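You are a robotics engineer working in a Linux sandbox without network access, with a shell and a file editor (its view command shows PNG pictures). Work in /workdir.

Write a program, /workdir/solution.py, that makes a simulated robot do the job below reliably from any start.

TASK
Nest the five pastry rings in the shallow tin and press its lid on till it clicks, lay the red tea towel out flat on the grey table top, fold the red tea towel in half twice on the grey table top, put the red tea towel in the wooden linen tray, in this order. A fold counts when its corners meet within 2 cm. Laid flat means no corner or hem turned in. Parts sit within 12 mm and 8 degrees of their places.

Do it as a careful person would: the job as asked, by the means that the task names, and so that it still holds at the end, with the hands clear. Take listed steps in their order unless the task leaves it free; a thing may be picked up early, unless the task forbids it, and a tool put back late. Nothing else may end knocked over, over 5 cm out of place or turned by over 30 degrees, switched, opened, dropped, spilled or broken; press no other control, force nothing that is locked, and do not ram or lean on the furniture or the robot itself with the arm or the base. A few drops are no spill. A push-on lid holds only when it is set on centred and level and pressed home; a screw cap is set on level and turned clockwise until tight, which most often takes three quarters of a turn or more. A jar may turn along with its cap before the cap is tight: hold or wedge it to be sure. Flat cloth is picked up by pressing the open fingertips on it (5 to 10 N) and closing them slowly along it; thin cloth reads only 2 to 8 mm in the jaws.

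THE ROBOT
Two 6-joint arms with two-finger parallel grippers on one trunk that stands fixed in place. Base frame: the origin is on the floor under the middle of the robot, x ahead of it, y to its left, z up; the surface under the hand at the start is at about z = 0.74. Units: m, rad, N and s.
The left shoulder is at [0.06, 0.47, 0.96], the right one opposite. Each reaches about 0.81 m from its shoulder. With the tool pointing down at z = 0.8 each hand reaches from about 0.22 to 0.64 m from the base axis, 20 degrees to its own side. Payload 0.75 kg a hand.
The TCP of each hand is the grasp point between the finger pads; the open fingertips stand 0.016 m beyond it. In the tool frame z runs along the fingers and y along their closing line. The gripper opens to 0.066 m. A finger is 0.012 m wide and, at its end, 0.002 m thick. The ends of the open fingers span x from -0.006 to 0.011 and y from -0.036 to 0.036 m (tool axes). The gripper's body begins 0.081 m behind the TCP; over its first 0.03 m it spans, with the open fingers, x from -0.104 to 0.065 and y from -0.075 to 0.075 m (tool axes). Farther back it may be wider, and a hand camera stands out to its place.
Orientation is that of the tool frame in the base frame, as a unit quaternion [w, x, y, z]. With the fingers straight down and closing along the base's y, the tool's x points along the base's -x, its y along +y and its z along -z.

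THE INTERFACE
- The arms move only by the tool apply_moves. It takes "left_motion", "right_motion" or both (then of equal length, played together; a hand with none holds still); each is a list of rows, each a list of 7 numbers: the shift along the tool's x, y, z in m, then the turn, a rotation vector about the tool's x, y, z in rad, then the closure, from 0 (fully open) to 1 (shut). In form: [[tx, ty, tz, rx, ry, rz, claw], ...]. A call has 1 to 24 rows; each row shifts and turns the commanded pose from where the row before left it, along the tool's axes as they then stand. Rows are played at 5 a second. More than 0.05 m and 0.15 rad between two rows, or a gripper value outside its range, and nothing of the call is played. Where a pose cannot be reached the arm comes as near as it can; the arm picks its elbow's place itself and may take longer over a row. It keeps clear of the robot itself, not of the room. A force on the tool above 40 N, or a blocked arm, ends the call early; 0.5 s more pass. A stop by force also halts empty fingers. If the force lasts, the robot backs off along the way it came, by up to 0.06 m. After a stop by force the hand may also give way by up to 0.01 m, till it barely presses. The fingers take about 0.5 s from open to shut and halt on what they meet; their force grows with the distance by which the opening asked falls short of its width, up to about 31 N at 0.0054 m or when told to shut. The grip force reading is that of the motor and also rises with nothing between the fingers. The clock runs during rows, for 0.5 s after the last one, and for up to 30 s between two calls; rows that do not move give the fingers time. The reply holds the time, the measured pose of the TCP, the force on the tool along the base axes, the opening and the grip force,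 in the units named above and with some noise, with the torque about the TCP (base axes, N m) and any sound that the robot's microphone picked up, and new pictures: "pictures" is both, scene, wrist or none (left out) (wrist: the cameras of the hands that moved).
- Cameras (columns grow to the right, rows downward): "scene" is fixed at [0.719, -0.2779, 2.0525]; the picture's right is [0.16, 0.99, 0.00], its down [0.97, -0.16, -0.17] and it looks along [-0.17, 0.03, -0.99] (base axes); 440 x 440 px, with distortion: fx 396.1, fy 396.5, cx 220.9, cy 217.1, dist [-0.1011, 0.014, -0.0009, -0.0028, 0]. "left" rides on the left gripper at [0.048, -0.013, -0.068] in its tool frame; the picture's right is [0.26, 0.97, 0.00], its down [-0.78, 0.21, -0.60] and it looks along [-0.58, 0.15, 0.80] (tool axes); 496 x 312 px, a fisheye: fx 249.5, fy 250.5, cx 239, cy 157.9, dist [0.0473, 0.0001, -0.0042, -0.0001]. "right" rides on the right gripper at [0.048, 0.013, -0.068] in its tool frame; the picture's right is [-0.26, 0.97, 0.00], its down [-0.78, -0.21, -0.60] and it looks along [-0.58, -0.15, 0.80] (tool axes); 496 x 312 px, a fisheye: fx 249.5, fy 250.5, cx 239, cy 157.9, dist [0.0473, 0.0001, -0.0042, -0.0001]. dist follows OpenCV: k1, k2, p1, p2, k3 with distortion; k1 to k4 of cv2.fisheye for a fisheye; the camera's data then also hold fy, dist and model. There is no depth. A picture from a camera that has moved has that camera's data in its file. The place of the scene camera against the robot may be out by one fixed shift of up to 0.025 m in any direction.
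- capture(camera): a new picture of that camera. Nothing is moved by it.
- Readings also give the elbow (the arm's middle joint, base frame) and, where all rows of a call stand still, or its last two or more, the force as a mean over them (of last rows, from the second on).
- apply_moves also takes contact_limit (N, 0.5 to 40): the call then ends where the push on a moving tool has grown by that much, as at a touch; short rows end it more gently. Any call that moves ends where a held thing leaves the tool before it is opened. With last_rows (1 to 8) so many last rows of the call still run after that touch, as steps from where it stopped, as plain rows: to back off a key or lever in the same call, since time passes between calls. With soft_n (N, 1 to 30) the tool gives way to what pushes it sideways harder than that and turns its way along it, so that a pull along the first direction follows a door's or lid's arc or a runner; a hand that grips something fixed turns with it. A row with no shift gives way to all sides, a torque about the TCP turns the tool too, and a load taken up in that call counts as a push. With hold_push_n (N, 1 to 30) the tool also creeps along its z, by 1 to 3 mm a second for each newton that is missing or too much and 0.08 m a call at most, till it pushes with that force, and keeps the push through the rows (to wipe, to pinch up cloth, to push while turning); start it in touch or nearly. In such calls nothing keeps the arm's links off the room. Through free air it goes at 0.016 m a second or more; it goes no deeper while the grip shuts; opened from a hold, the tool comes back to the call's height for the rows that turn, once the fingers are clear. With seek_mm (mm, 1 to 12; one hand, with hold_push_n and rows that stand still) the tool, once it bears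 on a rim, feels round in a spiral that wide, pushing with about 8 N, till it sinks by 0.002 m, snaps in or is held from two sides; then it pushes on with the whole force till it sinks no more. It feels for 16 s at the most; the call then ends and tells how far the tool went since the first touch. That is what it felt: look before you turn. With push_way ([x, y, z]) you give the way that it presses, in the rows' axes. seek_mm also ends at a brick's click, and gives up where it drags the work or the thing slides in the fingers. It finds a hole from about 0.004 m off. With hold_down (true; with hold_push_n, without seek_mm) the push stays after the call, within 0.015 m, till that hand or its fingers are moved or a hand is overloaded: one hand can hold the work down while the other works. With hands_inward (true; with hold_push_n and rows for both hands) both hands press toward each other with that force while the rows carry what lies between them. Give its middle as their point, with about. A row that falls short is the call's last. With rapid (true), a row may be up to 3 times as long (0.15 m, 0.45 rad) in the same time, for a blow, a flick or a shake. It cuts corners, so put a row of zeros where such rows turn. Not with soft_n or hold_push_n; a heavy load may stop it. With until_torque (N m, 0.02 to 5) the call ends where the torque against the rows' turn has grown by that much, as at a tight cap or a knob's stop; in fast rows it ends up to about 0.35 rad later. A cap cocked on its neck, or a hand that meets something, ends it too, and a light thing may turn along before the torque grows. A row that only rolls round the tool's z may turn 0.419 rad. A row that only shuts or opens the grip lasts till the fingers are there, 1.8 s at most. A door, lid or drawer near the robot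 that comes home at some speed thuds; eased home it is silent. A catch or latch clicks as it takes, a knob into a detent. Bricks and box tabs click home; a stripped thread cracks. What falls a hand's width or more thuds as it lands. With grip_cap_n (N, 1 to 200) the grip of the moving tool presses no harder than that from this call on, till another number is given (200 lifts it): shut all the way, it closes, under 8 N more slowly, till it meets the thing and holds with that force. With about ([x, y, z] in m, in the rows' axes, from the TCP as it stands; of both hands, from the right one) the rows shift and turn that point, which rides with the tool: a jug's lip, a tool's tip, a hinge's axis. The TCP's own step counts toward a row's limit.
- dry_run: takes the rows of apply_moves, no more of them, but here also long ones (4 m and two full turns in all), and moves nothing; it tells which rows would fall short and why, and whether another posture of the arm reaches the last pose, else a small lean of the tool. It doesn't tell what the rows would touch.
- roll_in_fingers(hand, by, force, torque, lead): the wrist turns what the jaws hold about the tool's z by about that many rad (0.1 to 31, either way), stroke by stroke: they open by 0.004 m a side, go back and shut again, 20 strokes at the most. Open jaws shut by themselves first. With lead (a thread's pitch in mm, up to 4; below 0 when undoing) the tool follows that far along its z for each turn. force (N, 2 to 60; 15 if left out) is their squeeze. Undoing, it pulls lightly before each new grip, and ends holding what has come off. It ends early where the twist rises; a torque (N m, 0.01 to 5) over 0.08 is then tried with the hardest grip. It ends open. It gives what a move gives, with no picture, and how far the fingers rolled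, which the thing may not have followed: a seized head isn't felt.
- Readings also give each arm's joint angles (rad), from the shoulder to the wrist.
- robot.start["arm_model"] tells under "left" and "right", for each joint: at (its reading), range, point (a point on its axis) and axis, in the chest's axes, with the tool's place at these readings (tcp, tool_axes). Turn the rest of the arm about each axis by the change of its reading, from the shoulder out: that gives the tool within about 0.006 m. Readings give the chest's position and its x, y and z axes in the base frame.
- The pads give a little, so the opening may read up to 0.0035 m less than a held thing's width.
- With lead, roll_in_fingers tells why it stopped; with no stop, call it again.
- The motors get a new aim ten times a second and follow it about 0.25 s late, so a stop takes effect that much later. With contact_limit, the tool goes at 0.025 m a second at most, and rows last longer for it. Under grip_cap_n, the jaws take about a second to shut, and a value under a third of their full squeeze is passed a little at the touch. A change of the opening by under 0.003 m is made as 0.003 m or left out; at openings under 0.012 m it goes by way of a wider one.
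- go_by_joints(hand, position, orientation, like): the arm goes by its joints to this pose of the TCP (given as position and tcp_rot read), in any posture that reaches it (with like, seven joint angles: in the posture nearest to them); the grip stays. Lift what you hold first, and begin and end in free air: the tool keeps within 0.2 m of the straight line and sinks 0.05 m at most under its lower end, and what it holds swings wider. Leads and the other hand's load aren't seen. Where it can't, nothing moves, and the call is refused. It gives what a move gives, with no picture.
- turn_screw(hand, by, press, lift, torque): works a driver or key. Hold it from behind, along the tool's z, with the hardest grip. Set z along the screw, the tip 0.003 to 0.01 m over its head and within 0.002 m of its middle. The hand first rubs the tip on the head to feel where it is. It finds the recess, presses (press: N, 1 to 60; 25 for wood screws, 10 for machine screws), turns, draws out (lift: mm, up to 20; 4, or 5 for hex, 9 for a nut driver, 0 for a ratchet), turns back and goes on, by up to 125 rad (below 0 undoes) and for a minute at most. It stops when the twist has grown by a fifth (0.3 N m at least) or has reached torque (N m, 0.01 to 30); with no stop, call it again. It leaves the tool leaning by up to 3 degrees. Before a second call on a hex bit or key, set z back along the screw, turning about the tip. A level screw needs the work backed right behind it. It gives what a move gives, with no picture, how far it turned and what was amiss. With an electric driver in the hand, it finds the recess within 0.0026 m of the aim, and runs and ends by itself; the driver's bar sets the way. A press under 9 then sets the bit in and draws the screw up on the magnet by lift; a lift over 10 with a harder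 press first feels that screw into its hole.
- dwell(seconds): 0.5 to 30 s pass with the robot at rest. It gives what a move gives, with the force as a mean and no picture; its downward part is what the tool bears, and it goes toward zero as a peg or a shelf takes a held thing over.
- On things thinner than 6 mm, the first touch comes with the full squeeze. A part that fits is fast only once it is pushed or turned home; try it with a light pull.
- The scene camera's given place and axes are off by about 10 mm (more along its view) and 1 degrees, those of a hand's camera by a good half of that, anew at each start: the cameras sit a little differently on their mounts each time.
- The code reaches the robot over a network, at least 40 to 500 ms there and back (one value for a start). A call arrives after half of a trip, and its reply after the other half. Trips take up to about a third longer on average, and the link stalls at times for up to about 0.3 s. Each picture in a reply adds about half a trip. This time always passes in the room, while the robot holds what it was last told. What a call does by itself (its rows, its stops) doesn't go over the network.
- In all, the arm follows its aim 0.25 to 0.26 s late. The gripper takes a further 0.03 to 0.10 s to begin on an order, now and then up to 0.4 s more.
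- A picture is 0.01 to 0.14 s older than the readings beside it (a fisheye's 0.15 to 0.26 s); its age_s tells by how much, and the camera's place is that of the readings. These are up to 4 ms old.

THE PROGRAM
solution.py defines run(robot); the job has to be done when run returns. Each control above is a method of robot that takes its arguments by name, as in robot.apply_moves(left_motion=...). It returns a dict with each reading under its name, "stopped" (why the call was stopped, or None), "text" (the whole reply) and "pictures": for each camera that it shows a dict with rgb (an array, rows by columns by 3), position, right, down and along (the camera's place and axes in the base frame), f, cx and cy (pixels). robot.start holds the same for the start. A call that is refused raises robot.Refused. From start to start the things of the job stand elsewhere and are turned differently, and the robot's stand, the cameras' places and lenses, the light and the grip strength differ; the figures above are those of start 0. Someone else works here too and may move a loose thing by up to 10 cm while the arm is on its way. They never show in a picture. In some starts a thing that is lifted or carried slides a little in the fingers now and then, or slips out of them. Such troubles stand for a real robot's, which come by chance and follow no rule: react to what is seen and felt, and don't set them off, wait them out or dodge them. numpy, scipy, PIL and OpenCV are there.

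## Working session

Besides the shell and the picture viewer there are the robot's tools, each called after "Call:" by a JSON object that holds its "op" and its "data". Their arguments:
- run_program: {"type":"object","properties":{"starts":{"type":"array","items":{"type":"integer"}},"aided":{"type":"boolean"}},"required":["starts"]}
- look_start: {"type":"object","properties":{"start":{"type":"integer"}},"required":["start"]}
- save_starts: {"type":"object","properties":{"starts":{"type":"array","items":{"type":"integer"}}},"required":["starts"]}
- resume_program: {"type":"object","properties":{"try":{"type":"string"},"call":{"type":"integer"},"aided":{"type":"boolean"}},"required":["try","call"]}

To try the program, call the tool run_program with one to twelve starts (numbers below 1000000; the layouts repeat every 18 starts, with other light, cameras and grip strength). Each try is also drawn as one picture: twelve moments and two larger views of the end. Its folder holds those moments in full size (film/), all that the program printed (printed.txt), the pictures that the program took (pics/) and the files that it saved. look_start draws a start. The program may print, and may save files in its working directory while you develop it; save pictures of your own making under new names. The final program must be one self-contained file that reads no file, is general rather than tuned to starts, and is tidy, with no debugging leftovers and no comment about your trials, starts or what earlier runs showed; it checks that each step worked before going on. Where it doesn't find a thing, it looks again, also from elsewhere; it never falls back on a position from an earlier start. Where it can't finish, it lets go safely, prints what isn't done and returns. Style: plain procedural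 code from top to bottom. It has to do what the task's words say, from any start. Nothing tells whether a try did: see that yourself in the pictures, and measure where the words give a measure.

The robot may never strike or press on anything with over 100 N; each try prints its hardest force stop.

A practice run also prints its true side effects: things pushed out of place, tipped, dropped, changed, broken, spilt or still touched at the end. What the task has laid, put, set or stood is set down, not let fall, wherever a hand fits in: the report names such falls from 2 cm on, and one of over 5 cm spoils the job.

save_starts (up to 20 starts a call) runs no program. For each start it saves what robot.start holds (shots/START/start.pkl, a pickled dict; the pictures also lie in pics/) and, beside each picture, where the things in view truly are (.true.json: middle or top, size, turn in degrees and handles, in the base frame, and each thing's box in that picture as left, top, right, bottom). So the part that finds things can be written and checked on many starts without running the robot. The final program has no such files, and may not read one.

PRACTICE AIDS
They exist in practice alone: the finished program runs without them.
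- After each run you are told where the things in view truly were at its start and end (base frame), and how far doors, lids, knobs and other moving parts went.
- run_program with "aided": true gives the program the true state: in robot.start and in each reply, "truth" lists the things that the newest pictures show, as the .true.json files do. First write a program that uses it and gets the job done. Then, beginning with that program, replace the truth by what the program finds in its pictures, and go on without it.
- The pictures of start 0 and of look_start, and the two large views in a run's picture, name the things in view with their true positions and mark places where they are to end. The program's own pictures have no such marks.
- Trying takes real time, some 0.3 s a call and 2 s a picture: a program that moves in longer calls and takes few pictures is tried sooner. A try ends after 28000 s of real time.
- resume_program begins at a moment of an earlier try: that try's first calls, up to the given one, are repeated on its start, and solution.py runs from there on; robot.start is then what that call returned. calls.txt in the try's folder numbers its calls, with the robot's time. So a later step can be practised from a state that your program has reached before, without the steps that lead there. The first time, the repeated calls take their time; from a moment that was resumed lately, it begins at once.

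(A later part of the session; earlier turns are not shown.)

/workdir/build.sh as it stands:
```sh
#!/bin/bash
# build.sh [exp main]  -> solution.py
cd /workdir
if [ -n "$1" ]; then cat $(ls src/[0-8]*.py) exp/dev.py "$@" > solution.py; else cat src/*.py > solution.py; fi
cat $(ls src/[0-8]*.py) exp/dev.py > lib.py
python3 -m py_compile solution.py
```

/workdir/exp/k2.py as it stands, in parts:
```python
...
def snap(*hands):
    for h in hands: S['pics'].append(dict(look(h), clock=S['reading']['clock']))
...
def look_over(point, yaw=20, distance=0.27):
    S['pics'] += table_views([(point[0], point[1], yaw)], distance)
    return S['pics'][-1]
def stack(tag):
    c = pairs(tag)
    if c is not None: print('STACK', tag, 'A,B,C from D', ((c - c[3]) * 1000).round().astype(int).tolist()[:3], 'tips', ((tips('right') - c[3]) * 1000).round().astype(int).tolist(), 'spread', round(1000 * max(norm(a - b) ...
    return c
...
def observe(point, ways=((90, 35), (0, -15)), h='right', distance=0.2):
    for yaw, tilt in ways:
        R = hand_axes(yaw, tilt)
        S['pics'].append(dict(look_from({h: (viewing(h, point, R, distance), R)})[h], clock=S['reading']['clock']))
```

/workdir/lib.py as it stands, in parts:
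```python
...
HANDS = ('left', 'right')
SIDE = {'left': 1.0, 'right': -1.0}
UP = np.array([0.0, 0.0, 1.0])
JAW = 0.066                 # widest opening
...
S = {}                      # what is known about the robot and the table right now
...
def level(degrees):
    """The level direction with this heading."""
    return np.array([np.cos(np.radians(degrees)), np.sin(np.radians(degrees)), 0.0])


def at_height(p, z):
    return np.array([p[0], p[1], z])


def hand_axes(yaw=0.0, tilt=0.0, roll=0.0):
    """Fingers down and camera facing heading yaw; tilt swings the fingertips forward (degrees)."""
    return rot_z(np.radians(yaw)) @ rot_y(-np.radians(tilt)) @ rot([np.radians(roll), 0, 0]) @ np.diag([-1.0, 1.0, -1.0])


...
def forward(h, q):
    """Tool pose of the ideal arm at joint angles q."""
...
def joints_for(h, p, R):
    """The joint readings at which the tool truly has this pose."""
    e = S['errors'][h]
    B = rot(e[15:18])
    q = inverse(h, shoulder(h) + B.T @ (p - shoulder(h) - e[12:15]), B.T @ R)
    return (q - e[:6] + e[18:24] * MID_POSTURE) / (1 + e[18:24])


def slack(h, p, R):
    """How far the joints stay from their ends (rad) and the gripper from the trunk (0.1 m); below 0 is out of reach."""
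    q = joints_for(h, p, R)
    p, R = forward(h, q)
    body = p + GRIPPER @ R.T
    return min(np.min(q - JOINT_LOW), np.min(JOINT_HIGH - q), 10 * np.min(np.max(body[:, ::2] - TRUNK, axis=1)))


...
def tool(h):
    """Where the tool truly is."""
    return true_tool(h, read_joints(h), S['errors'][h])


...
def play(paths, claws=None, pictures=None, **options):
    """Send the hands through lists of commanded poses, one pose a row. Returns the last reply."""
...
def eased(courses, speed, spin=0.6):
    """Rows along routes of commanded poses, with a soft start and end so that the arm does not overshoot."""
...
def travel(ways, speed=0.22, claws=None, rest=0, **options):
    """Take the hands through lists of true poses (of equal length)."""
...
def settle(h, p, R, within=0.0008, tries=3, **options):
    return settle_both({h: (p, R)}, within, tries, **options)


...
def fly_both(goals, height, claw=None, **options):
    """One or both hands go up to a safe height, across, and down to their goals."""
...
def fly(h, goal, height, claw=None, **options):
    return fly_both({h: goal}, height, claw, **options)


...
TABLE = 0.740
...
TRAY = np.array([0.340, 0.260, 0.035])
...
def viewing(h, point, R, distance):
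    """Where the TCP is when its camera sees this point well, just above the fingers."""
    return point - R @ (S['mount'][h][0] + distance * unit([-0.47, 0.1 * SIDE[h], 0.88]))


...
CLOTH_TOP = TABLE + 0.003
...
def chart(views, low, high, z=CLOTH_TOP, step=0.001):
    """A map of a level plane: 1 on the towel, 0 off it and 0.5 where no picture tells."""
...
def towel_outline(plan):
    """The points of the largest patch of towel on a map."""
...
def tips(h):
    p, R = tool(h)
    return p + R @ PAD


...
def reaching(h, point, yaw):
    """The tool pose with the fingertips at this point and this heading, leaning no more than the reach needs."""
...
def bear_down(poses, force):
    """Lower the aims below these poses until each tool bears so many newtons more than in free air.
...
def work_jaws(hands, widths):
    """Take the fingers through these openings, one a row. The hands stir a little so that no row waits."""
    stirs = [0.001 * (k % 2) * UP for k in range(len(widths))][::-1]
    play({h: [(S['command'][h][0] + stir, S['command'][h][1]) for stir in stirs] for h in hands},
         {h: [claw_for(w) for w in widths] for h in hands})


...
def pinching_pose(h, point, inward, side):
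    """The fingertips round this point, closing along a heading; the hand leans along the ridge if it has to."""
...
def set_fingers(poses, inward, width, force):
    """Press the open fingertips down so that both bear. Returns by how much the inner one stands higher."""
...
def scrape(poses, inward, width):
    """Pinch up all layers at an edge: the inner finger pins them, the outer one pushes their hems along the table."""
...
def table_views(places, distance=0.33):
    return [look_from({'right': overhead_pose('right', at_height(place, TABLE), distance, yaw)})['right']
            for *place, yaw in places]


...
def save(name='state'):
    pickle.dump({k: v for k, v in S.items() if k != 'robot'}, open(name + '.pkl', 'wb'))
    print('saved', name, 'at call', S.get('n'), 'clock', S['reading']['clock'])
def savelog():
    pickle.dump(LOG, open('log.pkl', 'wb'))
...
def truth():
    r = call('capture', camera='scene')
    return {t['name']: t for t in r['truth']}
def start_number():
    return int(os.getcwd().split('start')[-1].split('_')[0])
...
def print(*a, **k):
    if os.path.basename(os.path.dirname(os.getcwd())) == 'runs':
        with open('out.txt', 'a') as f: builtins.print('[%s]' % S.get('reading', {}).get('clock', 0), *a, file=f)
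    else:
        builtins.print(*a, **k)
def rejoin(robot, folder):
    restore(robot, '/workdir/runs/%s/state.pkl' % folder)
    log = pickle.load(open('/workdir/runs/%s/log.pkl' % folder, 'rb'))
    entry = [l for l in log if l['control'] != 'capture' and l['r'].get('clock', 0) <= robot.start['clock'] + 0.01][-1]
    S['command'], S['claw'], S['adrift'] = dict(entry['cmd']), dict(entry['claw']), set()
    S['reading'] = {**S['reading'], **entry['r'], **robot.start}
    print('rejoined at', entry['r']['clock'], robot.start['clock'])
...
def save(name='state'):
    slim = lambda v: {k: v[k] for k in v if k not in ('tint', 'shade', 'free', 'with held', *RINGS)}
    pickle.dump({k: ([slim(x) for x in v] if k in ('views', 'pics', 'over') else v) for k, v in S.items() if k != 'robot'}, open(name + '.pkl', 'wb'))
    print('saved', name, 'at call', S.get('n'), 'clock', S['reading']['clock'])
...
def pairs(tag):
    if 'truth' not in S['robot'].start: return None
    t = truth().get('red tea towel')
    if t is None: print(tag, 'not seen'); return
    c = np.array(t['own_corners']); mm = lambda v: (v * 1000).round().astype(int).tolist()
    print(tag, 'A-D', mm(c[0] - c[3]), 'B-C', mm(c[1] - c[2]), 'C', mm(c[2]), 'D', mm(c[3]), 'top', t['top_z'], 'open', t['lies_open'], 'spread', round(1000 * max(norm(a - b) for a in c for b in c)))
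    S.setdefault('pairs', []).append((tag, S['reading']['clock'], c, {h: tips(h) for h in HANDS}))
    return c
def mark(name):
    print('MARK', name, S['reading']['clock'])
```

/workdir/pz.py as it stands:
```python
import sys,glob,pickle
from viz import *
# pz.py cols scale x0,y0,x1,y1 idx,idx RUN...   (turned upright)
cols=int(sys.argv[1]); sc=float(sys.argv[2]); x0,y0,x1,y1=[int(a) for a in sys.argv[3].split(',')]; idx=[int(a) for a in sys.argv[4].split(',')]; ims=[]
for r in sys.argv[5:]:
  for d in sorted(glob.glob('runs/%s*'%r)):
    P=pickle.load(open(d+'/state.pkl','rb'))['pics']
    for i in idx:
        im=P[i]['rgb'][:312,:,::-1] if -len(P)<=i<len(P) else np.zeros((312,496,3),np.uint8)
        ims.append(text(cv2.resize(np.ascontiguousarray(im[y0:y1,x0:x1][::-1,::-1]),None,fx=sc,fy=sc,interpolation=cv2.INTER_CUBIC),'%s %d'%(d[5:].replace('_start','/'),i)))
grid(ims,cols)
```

View /workdir/v/a.png

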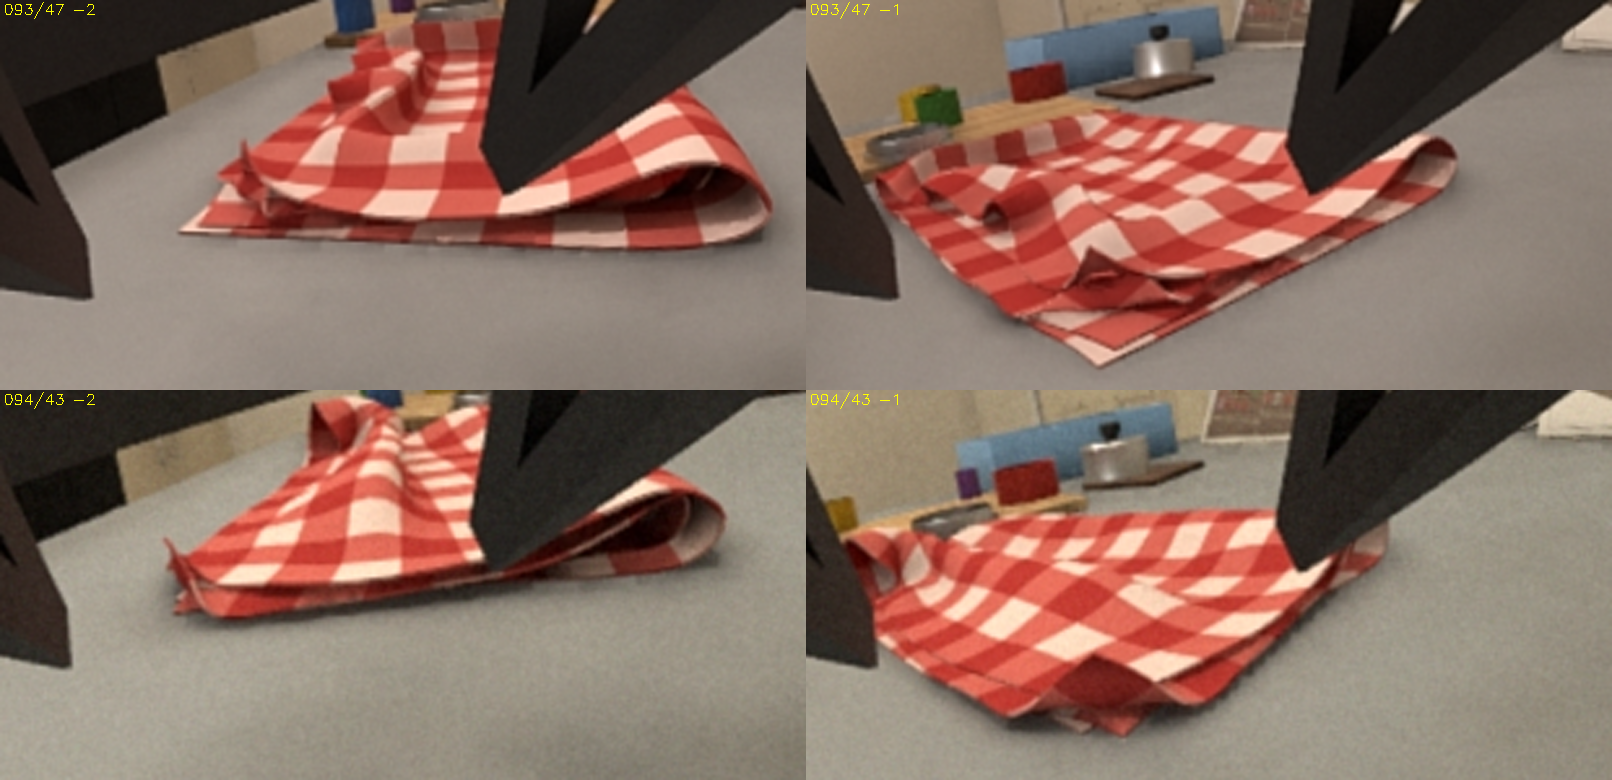

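```bash
cd /workdir && cat >> exp/k2.py <<'EOF'
def comb(h, corner, inward, height=0.014, start=0.055, end=0.012, force=4):
    way = [pinching_pose(h, at_height(corner + d * level(inward), TABLE + z), inward, -90 * SIDE[h] * -1) for d, z in ((start, height), (end, height), (end, 0.006))]
    fly(h, (way[0][0] + 0.04 * UP, way[0][1]), 0.81, claw=1)
    settle(h, *way[0], within=0.002, tries=2)
    stack('before comb')
    travel({h: [way[1]]}, speed=0.06)
    stack('combed')
    if force: bear_down({h: way[2]}, force); stack('pressed')
    travel({h: [(tool(h)[0] + 0.05 * UP, tool(h)[1])]})
    stack('lifted')
EOF
cat > exp/e66.py <<'EOF'
def run(robot):
    rejoin(robot, {47: '091_start47', 43: '092_start43'}[start_number()]); S['pics'] = []; S['limit'] = 300
    try:
        c = pairs('end'); ahead = S['f2'][2]
        comb('right', (c[0] + c[3]) / 2, ahead + 45)
        observe(at_height(c[3], TABLE) + [0.05, 0.0, 0.01], ((75, 40),), distance=0.19)
    except Exception:
        print(traceback.format_exc()[-600:])
    save(); savelog()
EOF
./build.sh exp/k2.py exp/e66.py
```

```text
(no output)
```

Call:
{"op": "resume_program", "data": {"try": "091_start47", "call": 103, "aided": true}}

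```text
start 47: the program ran to its end; ended at 203 s after 15 calls; force stops 0; side effects: none; picture: runs/095_start47/film.png
truly, at the start (base frame, m): shallow tin middle [0.332, 0.1, 0.759], turned 13.0 degrees; purple pastry ring middle [0.261, 0.174, 0.767], turned -63.0 degrees; blue pastry ring middle [0.249, 0.092, 0.767], turned -169.0 degrees; green pastry ring middle [0.375, 0.183, 0.767], turned -49.0 degrees; yellow pastry ring middle [0.377, 0.275, 0.762], turned -71.0 degrees; red pastry ring middle [0.484, 0.217, 0.767], turned 163.0 degrees; deep tin lid middle [0.629, 0.218, 0.771], turned -122.0 degrees; red tea towel middle [0.437, -0.121, 0.757], its own corners [[0.315, -0.047, 0.77], [0.35, -0.241, 0.741], [0.578, -0.209, 0.755], [0.561, -0.054, 0.741]], 25% lying open; grey table top top [0.598, -0.123, 0.74], turned -90.0 degrees; linen tray top [0.441, -0.479, 0.746], turned -88.0 degrees; pastry board middle [0.363, 0.165, 0.746], turned -92.0 degrees; wooden linen tray middle [0.441, -0.479, 0.757], turned -88.0 degrees; wooden coaster middle [0.583, 0.167, 0.744], turned -92.0 degrees
truly, at the end (base frame, m): shallow tin middle [0.332, 0.1, 0.759], turned 13.0 degrees; purple pastry ring middle [0.261, 0.174, 0.767], turned -63.0 degrees; blue pastry ring middle [0.249, 0.092, 0.767], turned -169.0 degrees; green pastry ring middle [0.375, 0.183, 0.767], turned -49.0 degrees; yellow pastry ring middle [0.377, 0.275, 0.762], turned -71.0 degrees; red pastry ring middle [0.484, 0.217, 0.767], turned 163.0 degrees; deep tin lid middle [0.629, 0.218, 0.771], turned -122.0 degrees; red tea towel middle [0.391, -0.11, 0.745], its own corners [[0.328, -0.239, 0.743], [0.321, -0.237, 0.744], [0.327, -0.238, 0.755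], [0.321, -0.242, 0.741]], 27% lying open; grey table top top [0.598, -0.123, 0.74], turned -90.0 degrees; wooden linen tray middle [0.444, -0.514, 0.757], turned -89.0 degrees; pastry board middle [0.363, 0.165, 0.746], turned -92.0 degrees; wooden coaster middle [0.583, 0.167, 0.744], turned -92.0 degrees; blue washing tub middle [0.651, 0.38, 0.772], turned -91.0 degrees
```

Call:
{"op": "resume_program", "data": {"try": "092_start43", "call": 101, "aided": true}}

```text
start 43: the program ran to its end; ended at 197 s after 13 calls; force stops 0; side effects: linen tray was pushed out of place; picture: runs/096_start43/film.png
truly, at the start (base frame, m): shallow tin middle [0.401, 0.094, 0.759], turned -3.0 degrees; purple pastry ring middle [0.465, 0.269, 0.767], turned 14.0 degrees; blue pastry ring middle [0.29, 0.167, 0.767], turned -96.0 degrees; green pastry ring middle [0.25, 0.262, 0.767], turned -18.0 degrees; yellow pastry ring middle [0.323, 0.269, 0.767], turned -131.0 degrees; red pastry ring middle [0.487, 0.156, 0.767], turned 73.0 degrees; deep tin lid middle [0.595, 0.187, 0.775], turned 37.0 degrees; red tea towel middle [0.437, -0.121, 0.757], its own corners [[0.315, -0.047, 0.77], [0.35, -0.241, 0.741], [0.578, -0.209, 0.755], [0.561, -0.054, 0.741]], 25% lying open; grey table top top [0.598, -0.123, 0.74], turned -90.0 degrees; linen tray top [0.422, -0.475, 0.746], turned -81.0 degrees; pastry board middle [0.378, 0.187, 0.746], turned -90.0 degrees; wooden linen tray middle [0.422, -0.475, 0.757], turned -81.0 degrees; wooden coaster middle [0.614, 0.172, 0.744], turned -68.0 degrees
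truly, at the end (base frame, m): shallow tin middle [0.401, 0.094, 0.759], turned -3.0 degrees; purple pastry ring middle [0.465, 0.269, 0.767], turned 14.0 degrees; blue pastry ring middle [0.29, 0.167, 0.767], turned -96.0 degrees; green pastry ring middle [0.25, 0.262, 0.767], turned -18.0 degrees; yellow pastry ring middle [0.323, 0.269, 0.767], turned -131.0 degrees; red pastry ring middle [0.487, 0.156, 0.767], turned 73.0 degrees; deep tin lid middle [0.595, 0.187, 0.775], turned 37.0 degrees; red tea towel middle [0.393, -0.108, 0.746], its own corners [[0.35, -0.245, 0.742], [0.339, -0.253, 0.752], [0.346, -0.241, 0.753], [0.343, -0.234, 0.741]], 25% lying open; grey table top top [0.598, -0.123, 0.74], turned -90.0 degrees; linen tray top [0.432, -0.552, 0.746], turned -84.0 degrees; pastry board middle [0.378, 0.187, 0.746], turned -90.0 degrees; wooden linen tray middle [0.432, -0.552, 0.757], turned -84.0 degrees; wooden coaster middle [0.614, 0.172, 0.744], turned -68.0 degrees; blue washing tub middle [0.632, 0.391, 0.772], turned -90.0 degrees
```

```bash
cd /workdir; for d in runs/095* runs/096*; do grep -E "STACK|Error|line" $d/out.txt | cut -c1-200; done; python3 pz.py 2 2 60,30,420,200 -1 095 096
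```

```text
[189.1] STACK before comb A,B,C from D [[6, 2, 2], [11, 21, 16], [14, 26, 23]] tips [38, 45, 13] spread 37
[191.3] STACK combed A,B,C from D [[6, 2, 2], [2, 9, 2], [6, 5, 15]] tips [12, 10, 16] spread 17
[195.1] STACK pressed A,B,C from D [[7, 3, 1], [-1, 4, 2], [6, 5, 3]] tips [13, 11, 4] spread 8
[196.7] STACK lifted A,B,C from D [[7, 3, 2], [0, 5, 3], [6, 4, 14]] tips [13, 10, 55] spread 16
[183.2] STACK before comb A,B,C from D [[7, -10, 0], [6, -5, 24], [8, -1, 17]] tips [36, 38, 13] spread 25
[185.3] STACK combed A,B,C from D [[7, -10, 0], [1, -11, 21], [5, -4, 15]] tips [15, 8, 15] spread 24
[188.3] STACK pressed A,B,C from D [[7, -11, 1], [-6, -20, 1], [3, -6, 3]] tips [17, 8, 6] spread 21
[190.2] STACK lifted A,B,C from D [[7, -11, 1], [-4, -19, 11], [3, -7, 12]] tips [18, 10, 58] spread 22
```

View /workdir/v/a.png

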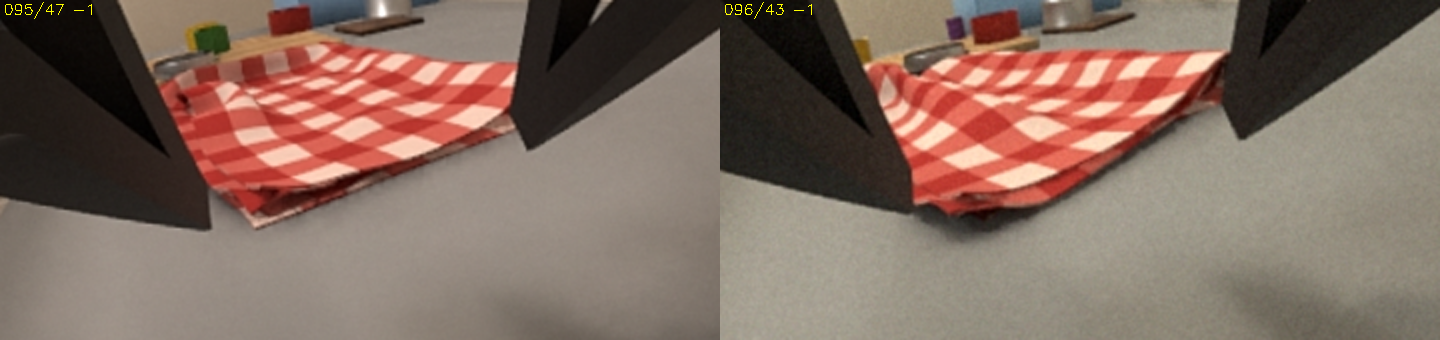

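```bash
cd /workdir && cat >> exp/k2.py <<'EOF'
def pat(h, base, inward, path=((0.006, 0.028), (0.026, 0.004)), force=4):
    way = [pinching_pose(h, at_height(base - d * level(inward), TABLE + z), inward, 90 * SIDE[h]) for d, z in path]
    fly(h, (way[0][0] + 0.02 * UP, way[0][1]), 0.8, claw=1)
    settle(h, *way[0], within=0.002, tries=1)
    travel({h: way[1:]}, speed=0.05); pairs('down')
    bear_down({h: way[-1]}, force); pairs('pressed')
    travel({h: [(tool(h)[0] + 0.05 * UP, tool(h)[1])]})
    return pairs('lifted')
EOF
cat > exp/e67.py <<'EOF'
def run(robot):
    rejoin(robot, '090_start%d' % start_number()); S['pics'] = []; S['limit'] = 300
    try:
        c = pairs('start'); base = tips('right')
        observe(at_height(c[2], TABLE) + [0.03, 0.02, 0.01], ((95, 35),), distance=0.16)
        pat('right', base, 45)
        observe(at_height(c[2], TABLE) + [0.03, 0.02, 0.01], ((95, 35),), distance=0.16)
    except Exception:
        print(traceback.format_exc()[-600:])
    save(); savelog()
EOF
./build.sh exp/k2.py exp/e67.py
```

```text
(no output)
```

Call:
{"op": "resume_program", "data": {"try": "090_start40", "call": 61, "aided": true}}

```text
start 40: the program ran to its end; ended at 143 s after 18 calls; force stops 0; side effects: linen tray was pushed out of place; picture: runs/097_start40/film.png
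truly, at the start (base frame, m): shallow tin middle [0.366, 0.131, 0.759], turned -87.0 degrees; purple pastry ring middle [0.309, 0.199, 0.767], turned -61.0 degrees; blue pastry ring middle [0.534, 0.192, 0.756], turned -86.0 degrees; green pastry ring middle [0.241, 0.251, 0.767], turned 44.0 degrees; yellow pastry ring middle [0.401, 0.253, 0.767], turned -49.0 degrees; red pastry ring middle [0.449, 0.093, 0.767], turned -174.0 degrees; deep tin lid middle [0.62, 0.172, 0.775], turned 9.0 degrees; red tea towel middle [0.437, -0.121, 0.757], its own corners [[0.315, -0.047, 0.77], [0.35, -0.241, 0.741], [0.578, -0.209, 0.755], [0.561, -0.054, 0.741]], 25% lying open; grey table top top [0.598, -0.123, 0.74], turned -90.0 degrees; linen tray top [0.462, -0.46, 0.746], turned -82.0 degrees
truly, at the end (base frame, m): shallow tin middle [0.366, 0.131, 0.759], turned -87.0 degrees; purple pastry ring middle [0.309, 0.199, 0.767], turned -61.0 degrees; blue pastry ring middle [0.534, 0.192, 0.756], turned -86.0 degrees; green pastry ring middle [0.241, 0.251, 0.767], turned 44.0 degrees; yellow pastry ring middle [0.401, 0.253, 0.767], turned -49.0 degrees; red pastry ring middle [0.449, 0.093, 0.767], turned -174.0 degrees; deep tin lid middle [0.62, 0.172, 0.775], turned 9.0 degrees; red tea towel middle [0.378, -0.165, 0.743], its own corners [[0.256, -0.007, 0.745], [0.287, -0.339, 0.745], [0.267, -0.346, 0.741], [0.269, 0.001, 0.741]], 49% lying open; grey table top top [0.598, -0.123, 0.74], turned -90.0 degrees; linen tray top [0.468, -0.519, 0.746], turned -84.0 degrees; wooden linen tray middle [0.468, -0.519, 0.757], turned -84.0 degrees; pastry board middle [0.364, 0.176, 0.746], turned -87.0 degrees; wooden coaster middle [0.612, 0.156, 0.744], turned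 -58.0 degrees
```

Call:
{"op": "resume_program", "data": {"try": "090_start47", "call": 59, "aided": true}}

```text
start 47: the program ran to its end; ended at 138 s after 15 calls; force stops 0; side effects: none; picture: runs/098_start47/film.png
truly, at the start (base frame, m): shallow tin middle [0.332, 0.1, 0.759], turned 13.0 degrees; purple pastry ring middle [0.261, 0.174, 0.767], turned -63.0 degrees; blue pastry ring middle [0.249, 0.092, 0.767], turned -169.0 degrees; green pastry ring middle [0.375, 0.183, 0.767], turned -49.0 degrees; yellow pastry ring middle [0.377, 0.275, 0.762], turned -71.0 degrees; red pastry ring middle [0.484, 0.217, 0.767], turned 163.0 degrees; deep tin lid middle [0.629, 0.218, 0.771], turned -122.0 degrees; red tea towel middle [0.437, -0.121, 0.757], its own corners [[0.315, -0.047, 0.77], [0.35, -0.241, 0.741], [0.578, -0.209, 0.755], [0.561, -0.054, 0.741]], 25% lying open; grey table top top [0.598, -0.123, 0.74], turned -90.0 degrees; linen tray top [0.441, -0.479, 0.746], turned -88.0 degrees; pastry board middle [0.363, 0.165, 0.746], turned -92.0 degrees; wooden linen tray middle [0.441, -0.479, 0.757], turned -88.0 degrees; wooden coaster middle [0.583, 0.167, 0.744], turned -92.0 degrees
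truly, at the end (base frame, m): shallow tin middle [0.332, 0.1, 0.759], turned 13.0 degrees; purple pastry ring middle [0.261, 0.174, 0.767], turned -63.0 degrees; blue pastry ring middle [0.249, 0.092, 0.767], turned -169.0 degrees; green pastry ring middle [0.375, 0.183, 0.767], turned -49.0 degrees; yellow pastry ring middle [0.377, 0.275, 0.762], turned -71.0 degrees; red pastry ring middle [0.484, 0.217, 0.767], turned 163.0 degrees; deep tin lid middle [0.629, 0.218, 0.771], turned -122.0 degrees; red tea towel middle [0.388, -0.157, 0.742], its own corners [[0.267, 0.015, 0.743], [0.273, -0.322, 0.743], [0.263, -0.331, 0.741], [0.264, 0.02, 0.741]], 52% lying open; grey table top top [0.598, -0.123, 0.74], turned -90.0 degrees; linen tray top [0.444, -0.514, 0.746], turned -89.0 degrees; wooden linen tray middle [0.444, -0.514, 0.757], turned -89.0 degrees; pastry board middle [0.363, 0.165, 0.746], turned -92.0 degrees; wooden coaster middle [0.583, 0.167, 0.744], turned -92.0 degrees
```

```bash
cd /workdir; for d in runs/097* runs/098*; do grep -E "A-D|Error|line" $d/out.txt | cut -c1-200; done; python3 pz.py 2 2 60,30,420,200 0,1 097 098
```

```text
[111.2] start A-D [-13, -8, 4] B-C [20, 9, 5] C [266, -348, 741] D [269, 1, 741] top 0.76 open 0.49 spread 349
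[128.3] down A-D [-13, -8, 4] B-C [19, 8, 4] C [266, -348, 741] D [269, 1, 741] top 0.76 open 0.49 spread 349
[134.6] pressed A-D [-13, -8, 4] B-C [18, 7, 6] C [270, -345, 740] D [269, 1, 741] top 0.76 open 0.49 spread 346
[136.2] lifted A-D [-13, -8, 4] B-C [20, 7, 4] C [267, -346, 741] D [269, 1, 741] top 0.76 open 0.49 spread 347
[109.1] start A-D [-14, -9, 12] B-C [11, 10, 2] C [264, -329, 741] D [286, 15, 741] top 0.767 open 0.51 spread 345
[126.2] down A-D [-14, -9, 13] B-C [10, 10, 2] C [264, -329, 741] D [286, 15, 741] top 0.767 open 0.51 spread 345
[129.1] pressed A-D [-14, -9, 13] B-C [11, 10, 2] C [263, -331, 740] D [286, 15, 741] top 0.767 open 0.51 spread 347
[130.8] lifted A-D [3, -5, 2] B-C [10, 9, 2] C [263, -331, 741] D [264, 20, 741] top 0.759 open 0.52 spread 351
```

View /workdir/v/a.png

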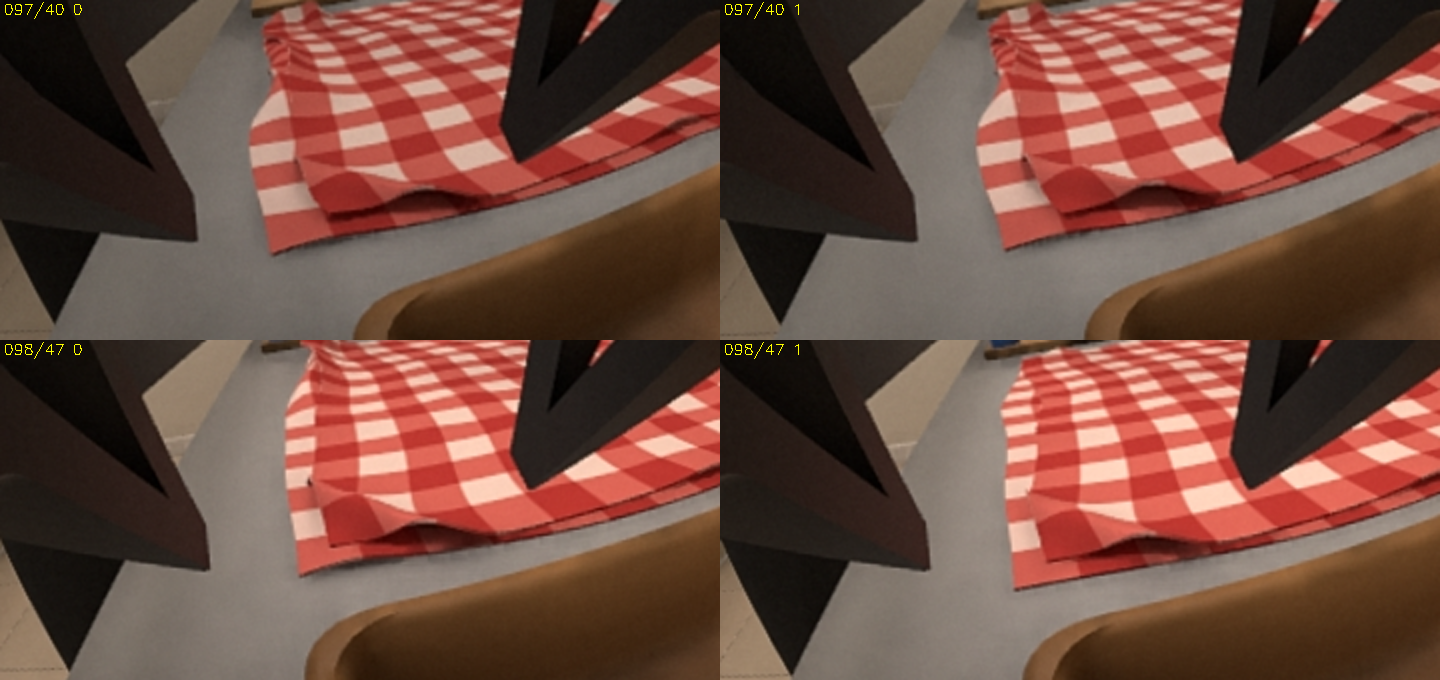

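```bash
cd /workdir && tail -n 4 runs/095*/calls.txt runs/096*/calls.txt && cat >> exp/k2.py <<'EOF'
def spin(middle, goal, turn):
    way = [reaching('right', at_height(middle + t * (goal - middle), CLOTH_TOP), (t - 0.5) * turn + 10) for t in np.linspace(0, 1, 9)]
    inward = {'right': way[0][1][:, 1]}
    set_fingers({'right': way[0]}, inward, JAW, 6)
    p0, R0 = S['command']['right']; q0, Q0 = forward('right', joints_for('right', *way[0]))
    path = []
    for pose in way[1:]:
        p, R = forward('right', joints_for('right', *pose))
        path.append((p + p0 - q0, R @ Q0.T @ R0))
    play(eased({'right': [(p0, R0)] + path}, 0.06, 0.4))
    travel({'right': [(tool('right')[0] + 0.05 * UP, tool('right')[1])]})
def to_tray(spine, inward, tray, lift=0.09, width=0.058):
    h = 'right'
    scrape({h: pinching_pose(h, at_height(spine, CLOTH_TOP) + (width / 2 - 0.006) * level(inward), inward, -90)}, {h: level(inward)}, width)
    stack('gripped'); snap(h); mark('gripped')
    middle, yaw = tray; back = level(yaw + 90)
    start, end = tips(h), at_height(middle - 0.04 * back, TABLE + 0.022)
    way = [at_height(start + t * (end - start), TABLE + z) for t, z in ((0.08, lift), (0.45, lift), (0.8, 0.8 * lift), (0.95, 0.04), (1.0, 0.022))]
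    for p in way:
        travel({h: [reaching(h, p, yaw)]}, speed=0.1); stack('carry'); snap('left')
    work_jaws([h], [0.05] * 4)
    travel({h: [(tool(h)[0] + 0.08 * UP, tool(h)[1])]}, speed=0.1)
    return stack('IN TRAY')
def true_tray():
    t = truth()['wooden linen tray']
    return np.array(t['centre']), (t['turn'] + 90 + 90) % 180 - 90
EOF
cat > exp/e68.py <<'EOF'
def run(robot):
    rejoin(robot, {47: '095_start47', 43: '096_start43'}[start_number()]); S['pics'] = []; S['limit'] = 330
    try:
        c = stack('start'); ahead = S['f2'][2]
        tray = {47: (np.array([0.444, -0.514, 0.757]), 1), 43: (np.array([0.432, -0.552, 0.757]), 6)}[start_number()]
        middle = c.mean(0) + 0.08 * level(ahead) + 0.116 * level(ahead + 90)
        goal = tray[0] + (0.13 + 0.05 + 0.083) * level(tray[1] + 90)
        spin(middle, goal, tray[1] - 90 - ahead)
        c = stack('spun'); mark('spun'); look_over(goal, 0, 0.27)
        R = hand_axes(-75, 45); p = viewing('left', goal + [0, -0.12, 0.03], R, 0.33); print('slack', slack('left', p, R))
        fly('left', (p, R), 0.9, claw=0)
        c = to_tray(c.mean(0) + 0.116 * level(tray[1]) - 0.165 * level(tray[1] + 90), tray[1] + 90, tray)
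        look_over(tray[0], 0, 0.27)
    except Exception:
        print(traceback.format_exc()[-600:])
    save(); savelog()
EOF
./build.sh exp/k2.py exp/e68.py
```

```text
==> runs/095_start47/calls.txt <==
115 196.7 s apply_moves
116 196.8 s capture
117 202.6 s apply_moves
118 203.4 s apply_moves

==> runs/096_start43/calls.txt <==
111 190.2 s apply_moves
112 190.3 s capture
113 195.9 s apply_moves
114 196.7 s apply_moves
```

Call:
{"op": "resume_program", "data": {"try": "095_start47", "call": 115, "aided": true}}

```text
start 47: the program ran to its end; ended at 255 s after 47 calls; force stops 0; side effects: linen tray was pushed out of place; class tee was pushed out of place; picture: runs/099_start47/film.png
truly, at the start (base frame, m): shallow tin middle [0.332, 0.1, 0.759], turned 13.0 degrees; purple pastry ring middle [0.261, 0.174, 0.767], turned -63.0 degrees; blue pastry ring middle [0.249, 0.092, 0.767], turned -169.0 degrees; green pastry ring middle [0.375, 0.183, 0.767], turned -49.0 degrees; yellow pastry ring middle [0.377, 0.275, 0.762], turned -71.0 degrees; red pastry ring middle [0.484, 0.217, 0.767], turned 163.0 degrees; deep tin lid middle [0.629, 0.218, 0.771], turned -122.0 degrees; red tea towel middle [0.437, -0.121, 0.757], its own corners [[0.315, -0.047, 0.77], [0.35, -0.241, 0.741], [0.578, -0.209, 0.755], [0.561, -0.054, 0.741]], 25% lying open; grey table top top [0.598, -0.123, 0.74], turned -90.0 degrees; linen tray top [0.441, -0.479, 0.746], turned -88.0 degrees; pastry board middle [0.363, 0.165, 0.746], turned -92.0 degrees; wooden linen tray middle [0.441, -0.479, 0.757], turned -88.0 degrees; wooden coaster middle [0.583, 0.167, 0.744], turned -92.0 degrees
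truly, at the end (base frame, m): shallow tin middle [0.332, 0.1, 0.759], turned 13.0 degrees; purple pastry ring middle [0.261, 0.174, 0.767], turned -63.0 degrees; blue pastry ring middle [0.249, 0.092, 0.767], turned -169.0 degrees; green pastry ring middle [0.375, 0.183, 0.767], turned -49.0 degrees; yellow pastry ring middle [0.377, 0.275, 0.762], turned -71.0 degrees; red pastry ring middle [0.484, 0.217, 0.767], turned 163.0 degrees; deep tin lid middle [0.629, 0.218, 0.771], turned -122.0 degrees; red tea towel middle [0.423, -0.409, 0.745], its own corners [[0.289, -0.458, 0.743], [0.286, -0.451, 0.743], [0.291, -0.482, 0.748], [0.283, -0.457, 0.741]], 27% lying open; grey table top top [0.598, -0.123, 0.74], turned -90.0 degrees; wooden linen tray middle [0.501, -0.667, 0.759], turned -83.0 degrees; pastry board middle [0.363, 0.165, 0.746], turned -92.0 degrees; wooden coaster middle [0.583, 0.167, 0.744], turned -92.0 degrees; teal t-shirt middle [0.708, -0.82, 0.774], its own corners (two of the hem, then the upper outer ends) [[0.786, -0.802, 0.742], [0.717, -0.832, 0.742], [0.689, -0.733, 0.741], [0.777, -0.871, 0.743]], the middle of its top edge [0.601, -0.79, 0.741], 16% lying open
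```

```bash
cd /workdir; for d in runs/099*; do grep -vE " A-D " $d/out.txt | cut -c1-200; done; python3 pz.py 3 1 0,0,496,312 0,1,2,3,4,5,6,7 099
```

```text
[196.7] rejoined at 196.7 196.7
[196.7] STACK start A,B,C from D [[7, 3, 2], [0, 5, 3], [6, 4, 14]] tips [13, 10, 55] spread 16
[208.1] steps {'right': np.float64(0.3)} off [array([-0.8, -1.9,  0.6])]
[215.2] STACK spun A,B,C from D [[6, -4, 2], [5, 3, 3], [5, -5, 14]] tips [168, -7, 57] spread 16
[215.2] MARK spun 215.2
[218.4] slack 0.2930535937291546
[231.5] steps {'right': np.float64(-1.8)} off [array([0.2, 1.1, 1.8])]
[236.2] pin moved {'right': -6.8}
[238.0] scraped [('right', 0.0083, 32.6)]
[238.0] STACK gripped A,B,C from D [[6, -5, 2], [5, 3, 3], [4, -13, 12]] tips [122, -118, 29] spread 18
[238.0] MARK gripped 238.0
[240.2] STACK carry A,B,C from D [[5, -3, 2], [4, 5, 2], [2, -22, 16]] tips [124, -93, 84] spread 30
[242.6] STACK carry A,B,C from D [[6, -2, 2], [4, 6, 1], [8, -21, 17]] tips [140, -72, 83] spread 32
[244.9] STACK carry A,B,C from D [[6, -1, 2], [3, 6, 3], [9, -24, 9]] tips [149, -72, 64] spread 31
[246.9] STACK carry A,B,C from D [[6, -2, 2], [2, 6, 3], [9, -25, 6]] tips [154, -84, 33] spread 32
[248.7] STACK carry A,B,C from D [[5, -1, 2], [2, 6, 2], [7, -24, 5]] tips [155, -89, 16] spread 31
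[252.5] STACK IN TRAY A,B,C from D [[6, -1, 2], [3, 6, 2], [8, -25, 7]] tips [151, -90, 95] spread 32
[255.1] saved state at call 126 clock 255.1
```

View /workdir/v/a.png

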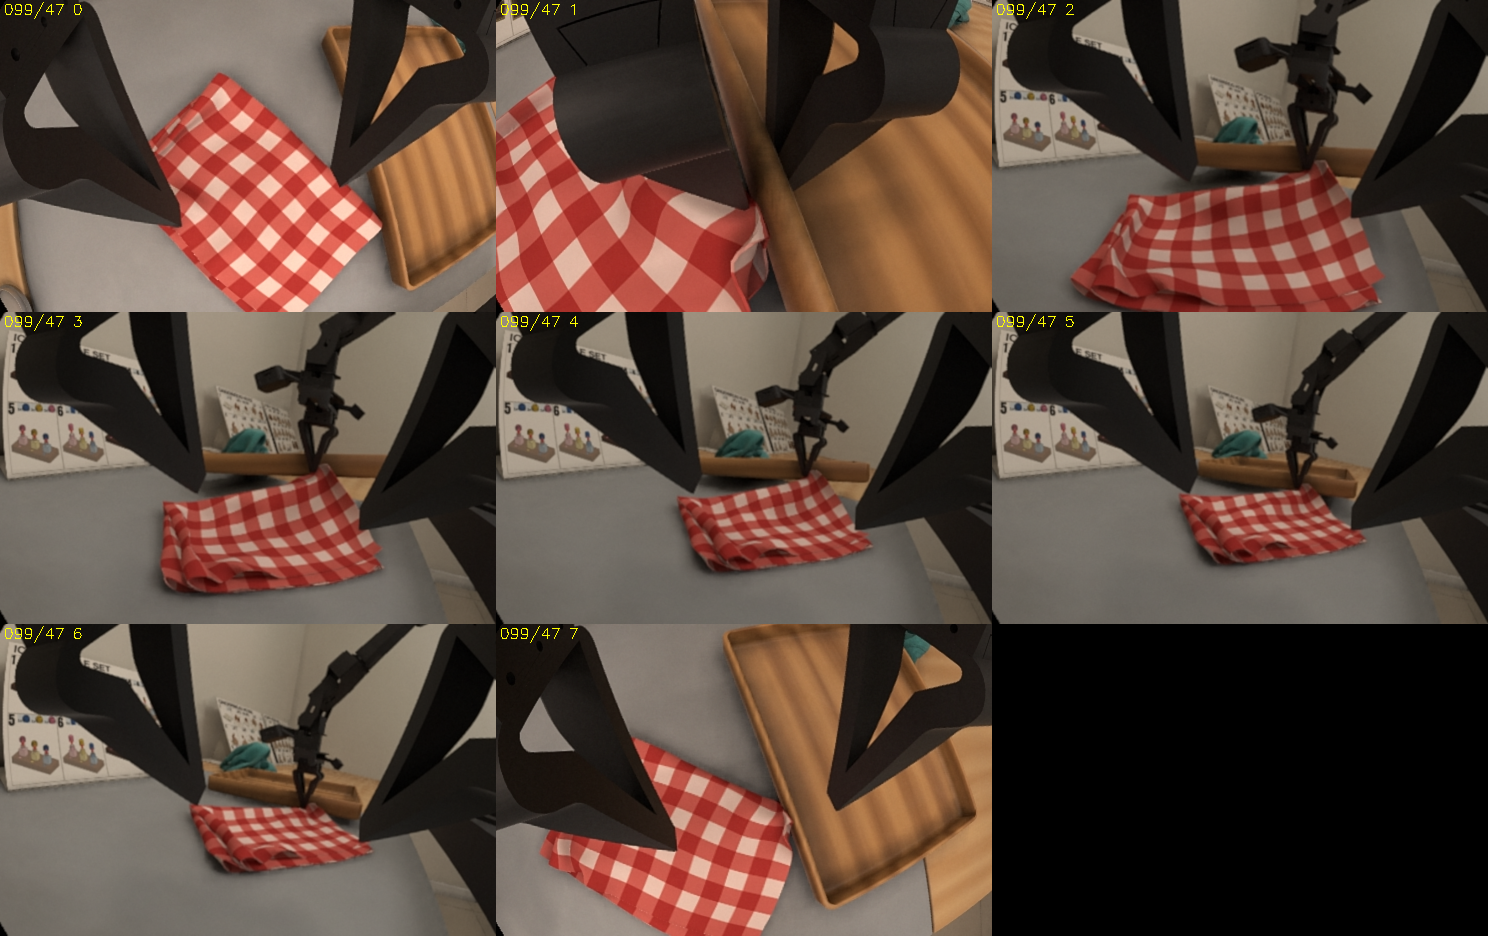

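```bash
cd /workdir && cat >> exp/k2.py <<'EOF'
def turn_on_table(middle, goal, turn, radius, halfway=105):
    ways = {h: [] for h in HANDS}
    for t in np.linspace(0, 1, 13):
        share = min(1.0, 1.2 * t)
        place = middle + t ** 2 * (goal - middle) + np.sin(np.pi * share) * np.array([0.01, -0.02, 0])
        across = halfway + (share - 0.5) * turn
        for h in HANDS:
            point = at_height(place, CLOTH_TOP) + SIDE[h] * (radius + min(0.002, 0.01 * t)) * level(across)
            ways[h].append(reaching(h, point, across - 100 + 20 * SIDE[h]))
    print('turn slack', [min(round(float(slack(h, *p)), 2) for p in w) for h, w in ways.items()])
    fly_both({h: (way[0][0] + 0.04 * UP, way[0][1]) for h, way in ways.items()}, 0.81, claw=1)
    aims = bear_down({h: way[0] for h, way in ways.items()}, 5)
    travel({h: [(p + aims[h] - way[0][0], R) for p, R in way[1:]] for h, way in ways.items()}, speed=0.08)
    travel({h: [(tool(h)[0] + 0.04 * UP, tool(h)[1])] for h in HANDS})
def find_stack(guess, spine):
    views = table_views([(*guess[:2], 20)], 0.3); S['pics'] += views
    outline = towel_outline(chart(views, guess - 0.2, guess + 0.2, TABLE + 0.008, 0.002))
    (x, y), size, angle = cv2.minAreaRect((1000 * outline[:, :2]).astype(np.float32))
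    quarter = round((spine - angle) / 90)
    size = np.array(size)[::-1 if quarter % 2 else 1] / 1000
    print('stack', round(x), round(y), size, angle + 90 * quarter)
    return np.array([x / 1000, y / 1000, CLOTH_TOP]), angle + 90 * quarter, size
EOF
cat > exp/e68.py <<'EOF'
def run(robot):
    rejoin(robot, {47: '095_start47', 43: '096_start43'}[start_number()]); S['pics'] = []; S['limit'] = 330
    try:
        c = stack('start'); ahead = S['f2'][2]
        tray = {47: (np.array([0.444, -0.514, 0.757]), 1), 43: (np.array([0.432, -0.552, 0.757]), 6)}[start_number()]
        middle, spine, size = find_stack(c.mean(0) + 0.08 * level(ahead) + 0.116 * level(ahead + 90), ahead)
        turn = tray[1] - 90 - spine
        turn_on_table(middle, np.array([0.41, -0.13, CLOTH_TOP]), turn, 0.095, spine + 130 + turn / 2)
        c = stack('spun'); mark('spun')
        R = hand_axes(-75, 45); p = viewing('left', np.array([0.42, -0.33, 0.78]), R, 0.4); print('slack', slack('left', p, R))
        fly('left', (p, R), 0.9, claw=0)
        middle, spine, size = find_stack(np.array([0.41, -0.13, CLOTH_TOP]), tray[1] - 90); mark('found')
        c = to_tray(middle + size[0] / 2 * level(spine), spine + 180, tray)
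        look_over(tray[0], 0, 0.27)
    except Exception:
        print(traceback.format_exc()[-600:])
    save(); savelog()
EOF
./build.sh exp/k2.py exp/e68.py
```

```text
(no output)
```

Call:
{"op": "resume_program", "data": {"try": "095_start47", "call": 115, "aided": true}}

```text
start 47: the program ran to its end; ended at 262 s after 45 calls; force stops 0; side effects: none; picture: runs/100_start47/film.png
truly, at the start (base frame, m): shallow tin middle [0.332, 0.1, 0.759], turned 13.0 degrees; purple pastry ring middle [0.261, 0.174, 0.767], turned -63.0 degrees; blue pastry ring middle [0.249, 0.092, 0.767], turned -169.0 degrees; green pastry ring middle [0.375, 0.183, 0.767], turned -49.0 degrees; yellow pastry ring middle [0.377, 0.275, 0.762], turned -71.0 degrees; red pastry ring middle [0.484, 0.217, 0.767], turned 163.0 degrees; deep tin lid middle [0.629, 0.218, 0.771], turned -122.0 degrees; red tea towel middle [0.437, -0.121, 0.757], its own corners [[0.315, -0.047, 0.77], [0.35, -0.241, 0.741], [0.578, -0.209, 0.755], [0.561, -0.054, 0.741]], 25% lying open; grey table top top [0.598, -0.123, 0.74], turned -90.0 degrees; linen tray top [0.441, -0.479, 0.746], turned -88.0 degrees; pastry board middle [0.363, 0.165, 0.746], turned -92.0 degrees; wooden linen tray middle [0.441, -0.479, 0.757], turned -88.0 degrees; wooden coaster middle [0.583, 0.167, 0.744], turned -92.0 degrees
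truly, at the end (base frame, m): shallow tin middle [0.332, 0.1, 0.759], turned 13.0 degrees; purple pastry ring middle [0.261, 0.174, 0.767], turned -63.0 degrees; blue pastry ring middle [0.249, 0.092, 0.767], turned -169.0 degrees; green pastry ring middle [0.375, 0.183, 0.767], turned -49.0 degrees; yellow pastry ring middle [0.377, 0.275, 0.762], turned -71.0 degrees; red pastry ring middle [0.484, 0.217, 0.767], turned 163.0 degrees; deep tin lid middle [0.629, 0.218, 0.771], turned -122.0 degrees; red tea towel middle [0.433, -0.488, 0.753], its own corners [[0.32, -0.413, 0.749], [0.321, -0.41, 0.753], [0.312, -0.426, 0.76], [0.315, -0.402, 0.747]], 24% lying open; grey table top top [0.598, -0.123, 0.74], turned -90.0 degrees; linen tray top [0.444, -0.514, 0.746], turned -89.0 degrees; wooden linen tray middle [0.444, -0.514, 0.757], turned -89.0 degrees; pastry board middle [0.363, 0.165, 0.746], turned -92.0 degrees; wooden coaster middle [0.583, 0.167, 0.744], turned -92.0 degrees; teal t-shirt middle [0.679, -0.755, 0.775], its own corners (two of the hem, then the upper outer ends) [[0.76, -0.76, 0.742], [0.684, -0.778, 0.741], [0.663, -0.657, 0.741], [0.74, -0.828, 0.743]], the middle of its top edge [0.587, -0.703, 0.742], 17% lying open
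```

```bash
cd /workdir; for d in runs/100*; do grep -vE " A-D " $d/out.txt | cut -c1-200; done; python3 pz.py 3 1 0,0,496,312 0,1,2,3,4,5,6,7,8 100
```

```text
[196.7] rejoined at 196.7 196.7
[196.7] STACK start A,B,C from D [[7, 3, 2], [0, 5, 3], [6, 4, 14]] tips [13, 10, 55] spread 16
[200.6] stack 400 -108 [0.1818 0.2588] 5.630682945251465
[200.6] turn slack [0.1, 0.4]
[217.0] STACK spun A,B,C from D [[3, -7, 2], [6, -1, 3], [-2, -11, 13]] tips [68, -146, 44] spread 17
[217.0] MARK spun 217.0
[217.0] slack 0.05826672796083987
[225.1] stack 405 -129 [0.1819 0.265 ] -86.86364150047302
[225.1] MARK found 225.1
[235.1] steps {'right': np.float64(2.8)} off [array([ 0.6,  0.3, -1.3])]
[240.8] pin moved {'right': -6.2}
[242.7] scraped [('right', 0.0077, 26.5)]
[242.7] STACK gripped A,B,C from D [[3, -6, 2], [6, 1, 6], [-1, -14, 12]] tips [140, -121, 28] spread 18
[242.7] MARK gripped 242.7
[245.1] STACK carry A,B,C from D [[4, -5, 2], [6, 2, 4], [1, -14, 11]] tips [129, -80, 90] spread 18
[248.0] STACK carry A,B,C from D [[4, -6, 2], [6, 1, 4], [2, -14, 11]] tips [130, -81, 89] spread 18
[251.0] STACK carry A,B,C from D [[2, -9, 5], [6, -1, 10], [-3, -7, 26]] tips [117, -127, 69] spread 27
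[253.2] STACK carry A,B,C from D [[4, -11, 2], [6, -8, 7], [-3, -24, 11]] tips [131, -135, 31] spread 27
[254.9] STACK carry A,B,C from D [[4, -12, 2], [6, -9, 6], [-3, -25, 13]] tips [128, -147, 14] spread 28
[259.0] STACK IN TRAY A,B,C from D [[5, -11, 2], [6, -8, 6], [-3, -24, 13]] tips [129, -146, 92] spread 27
[261.6] saved state at call 124 clock 261.6
```

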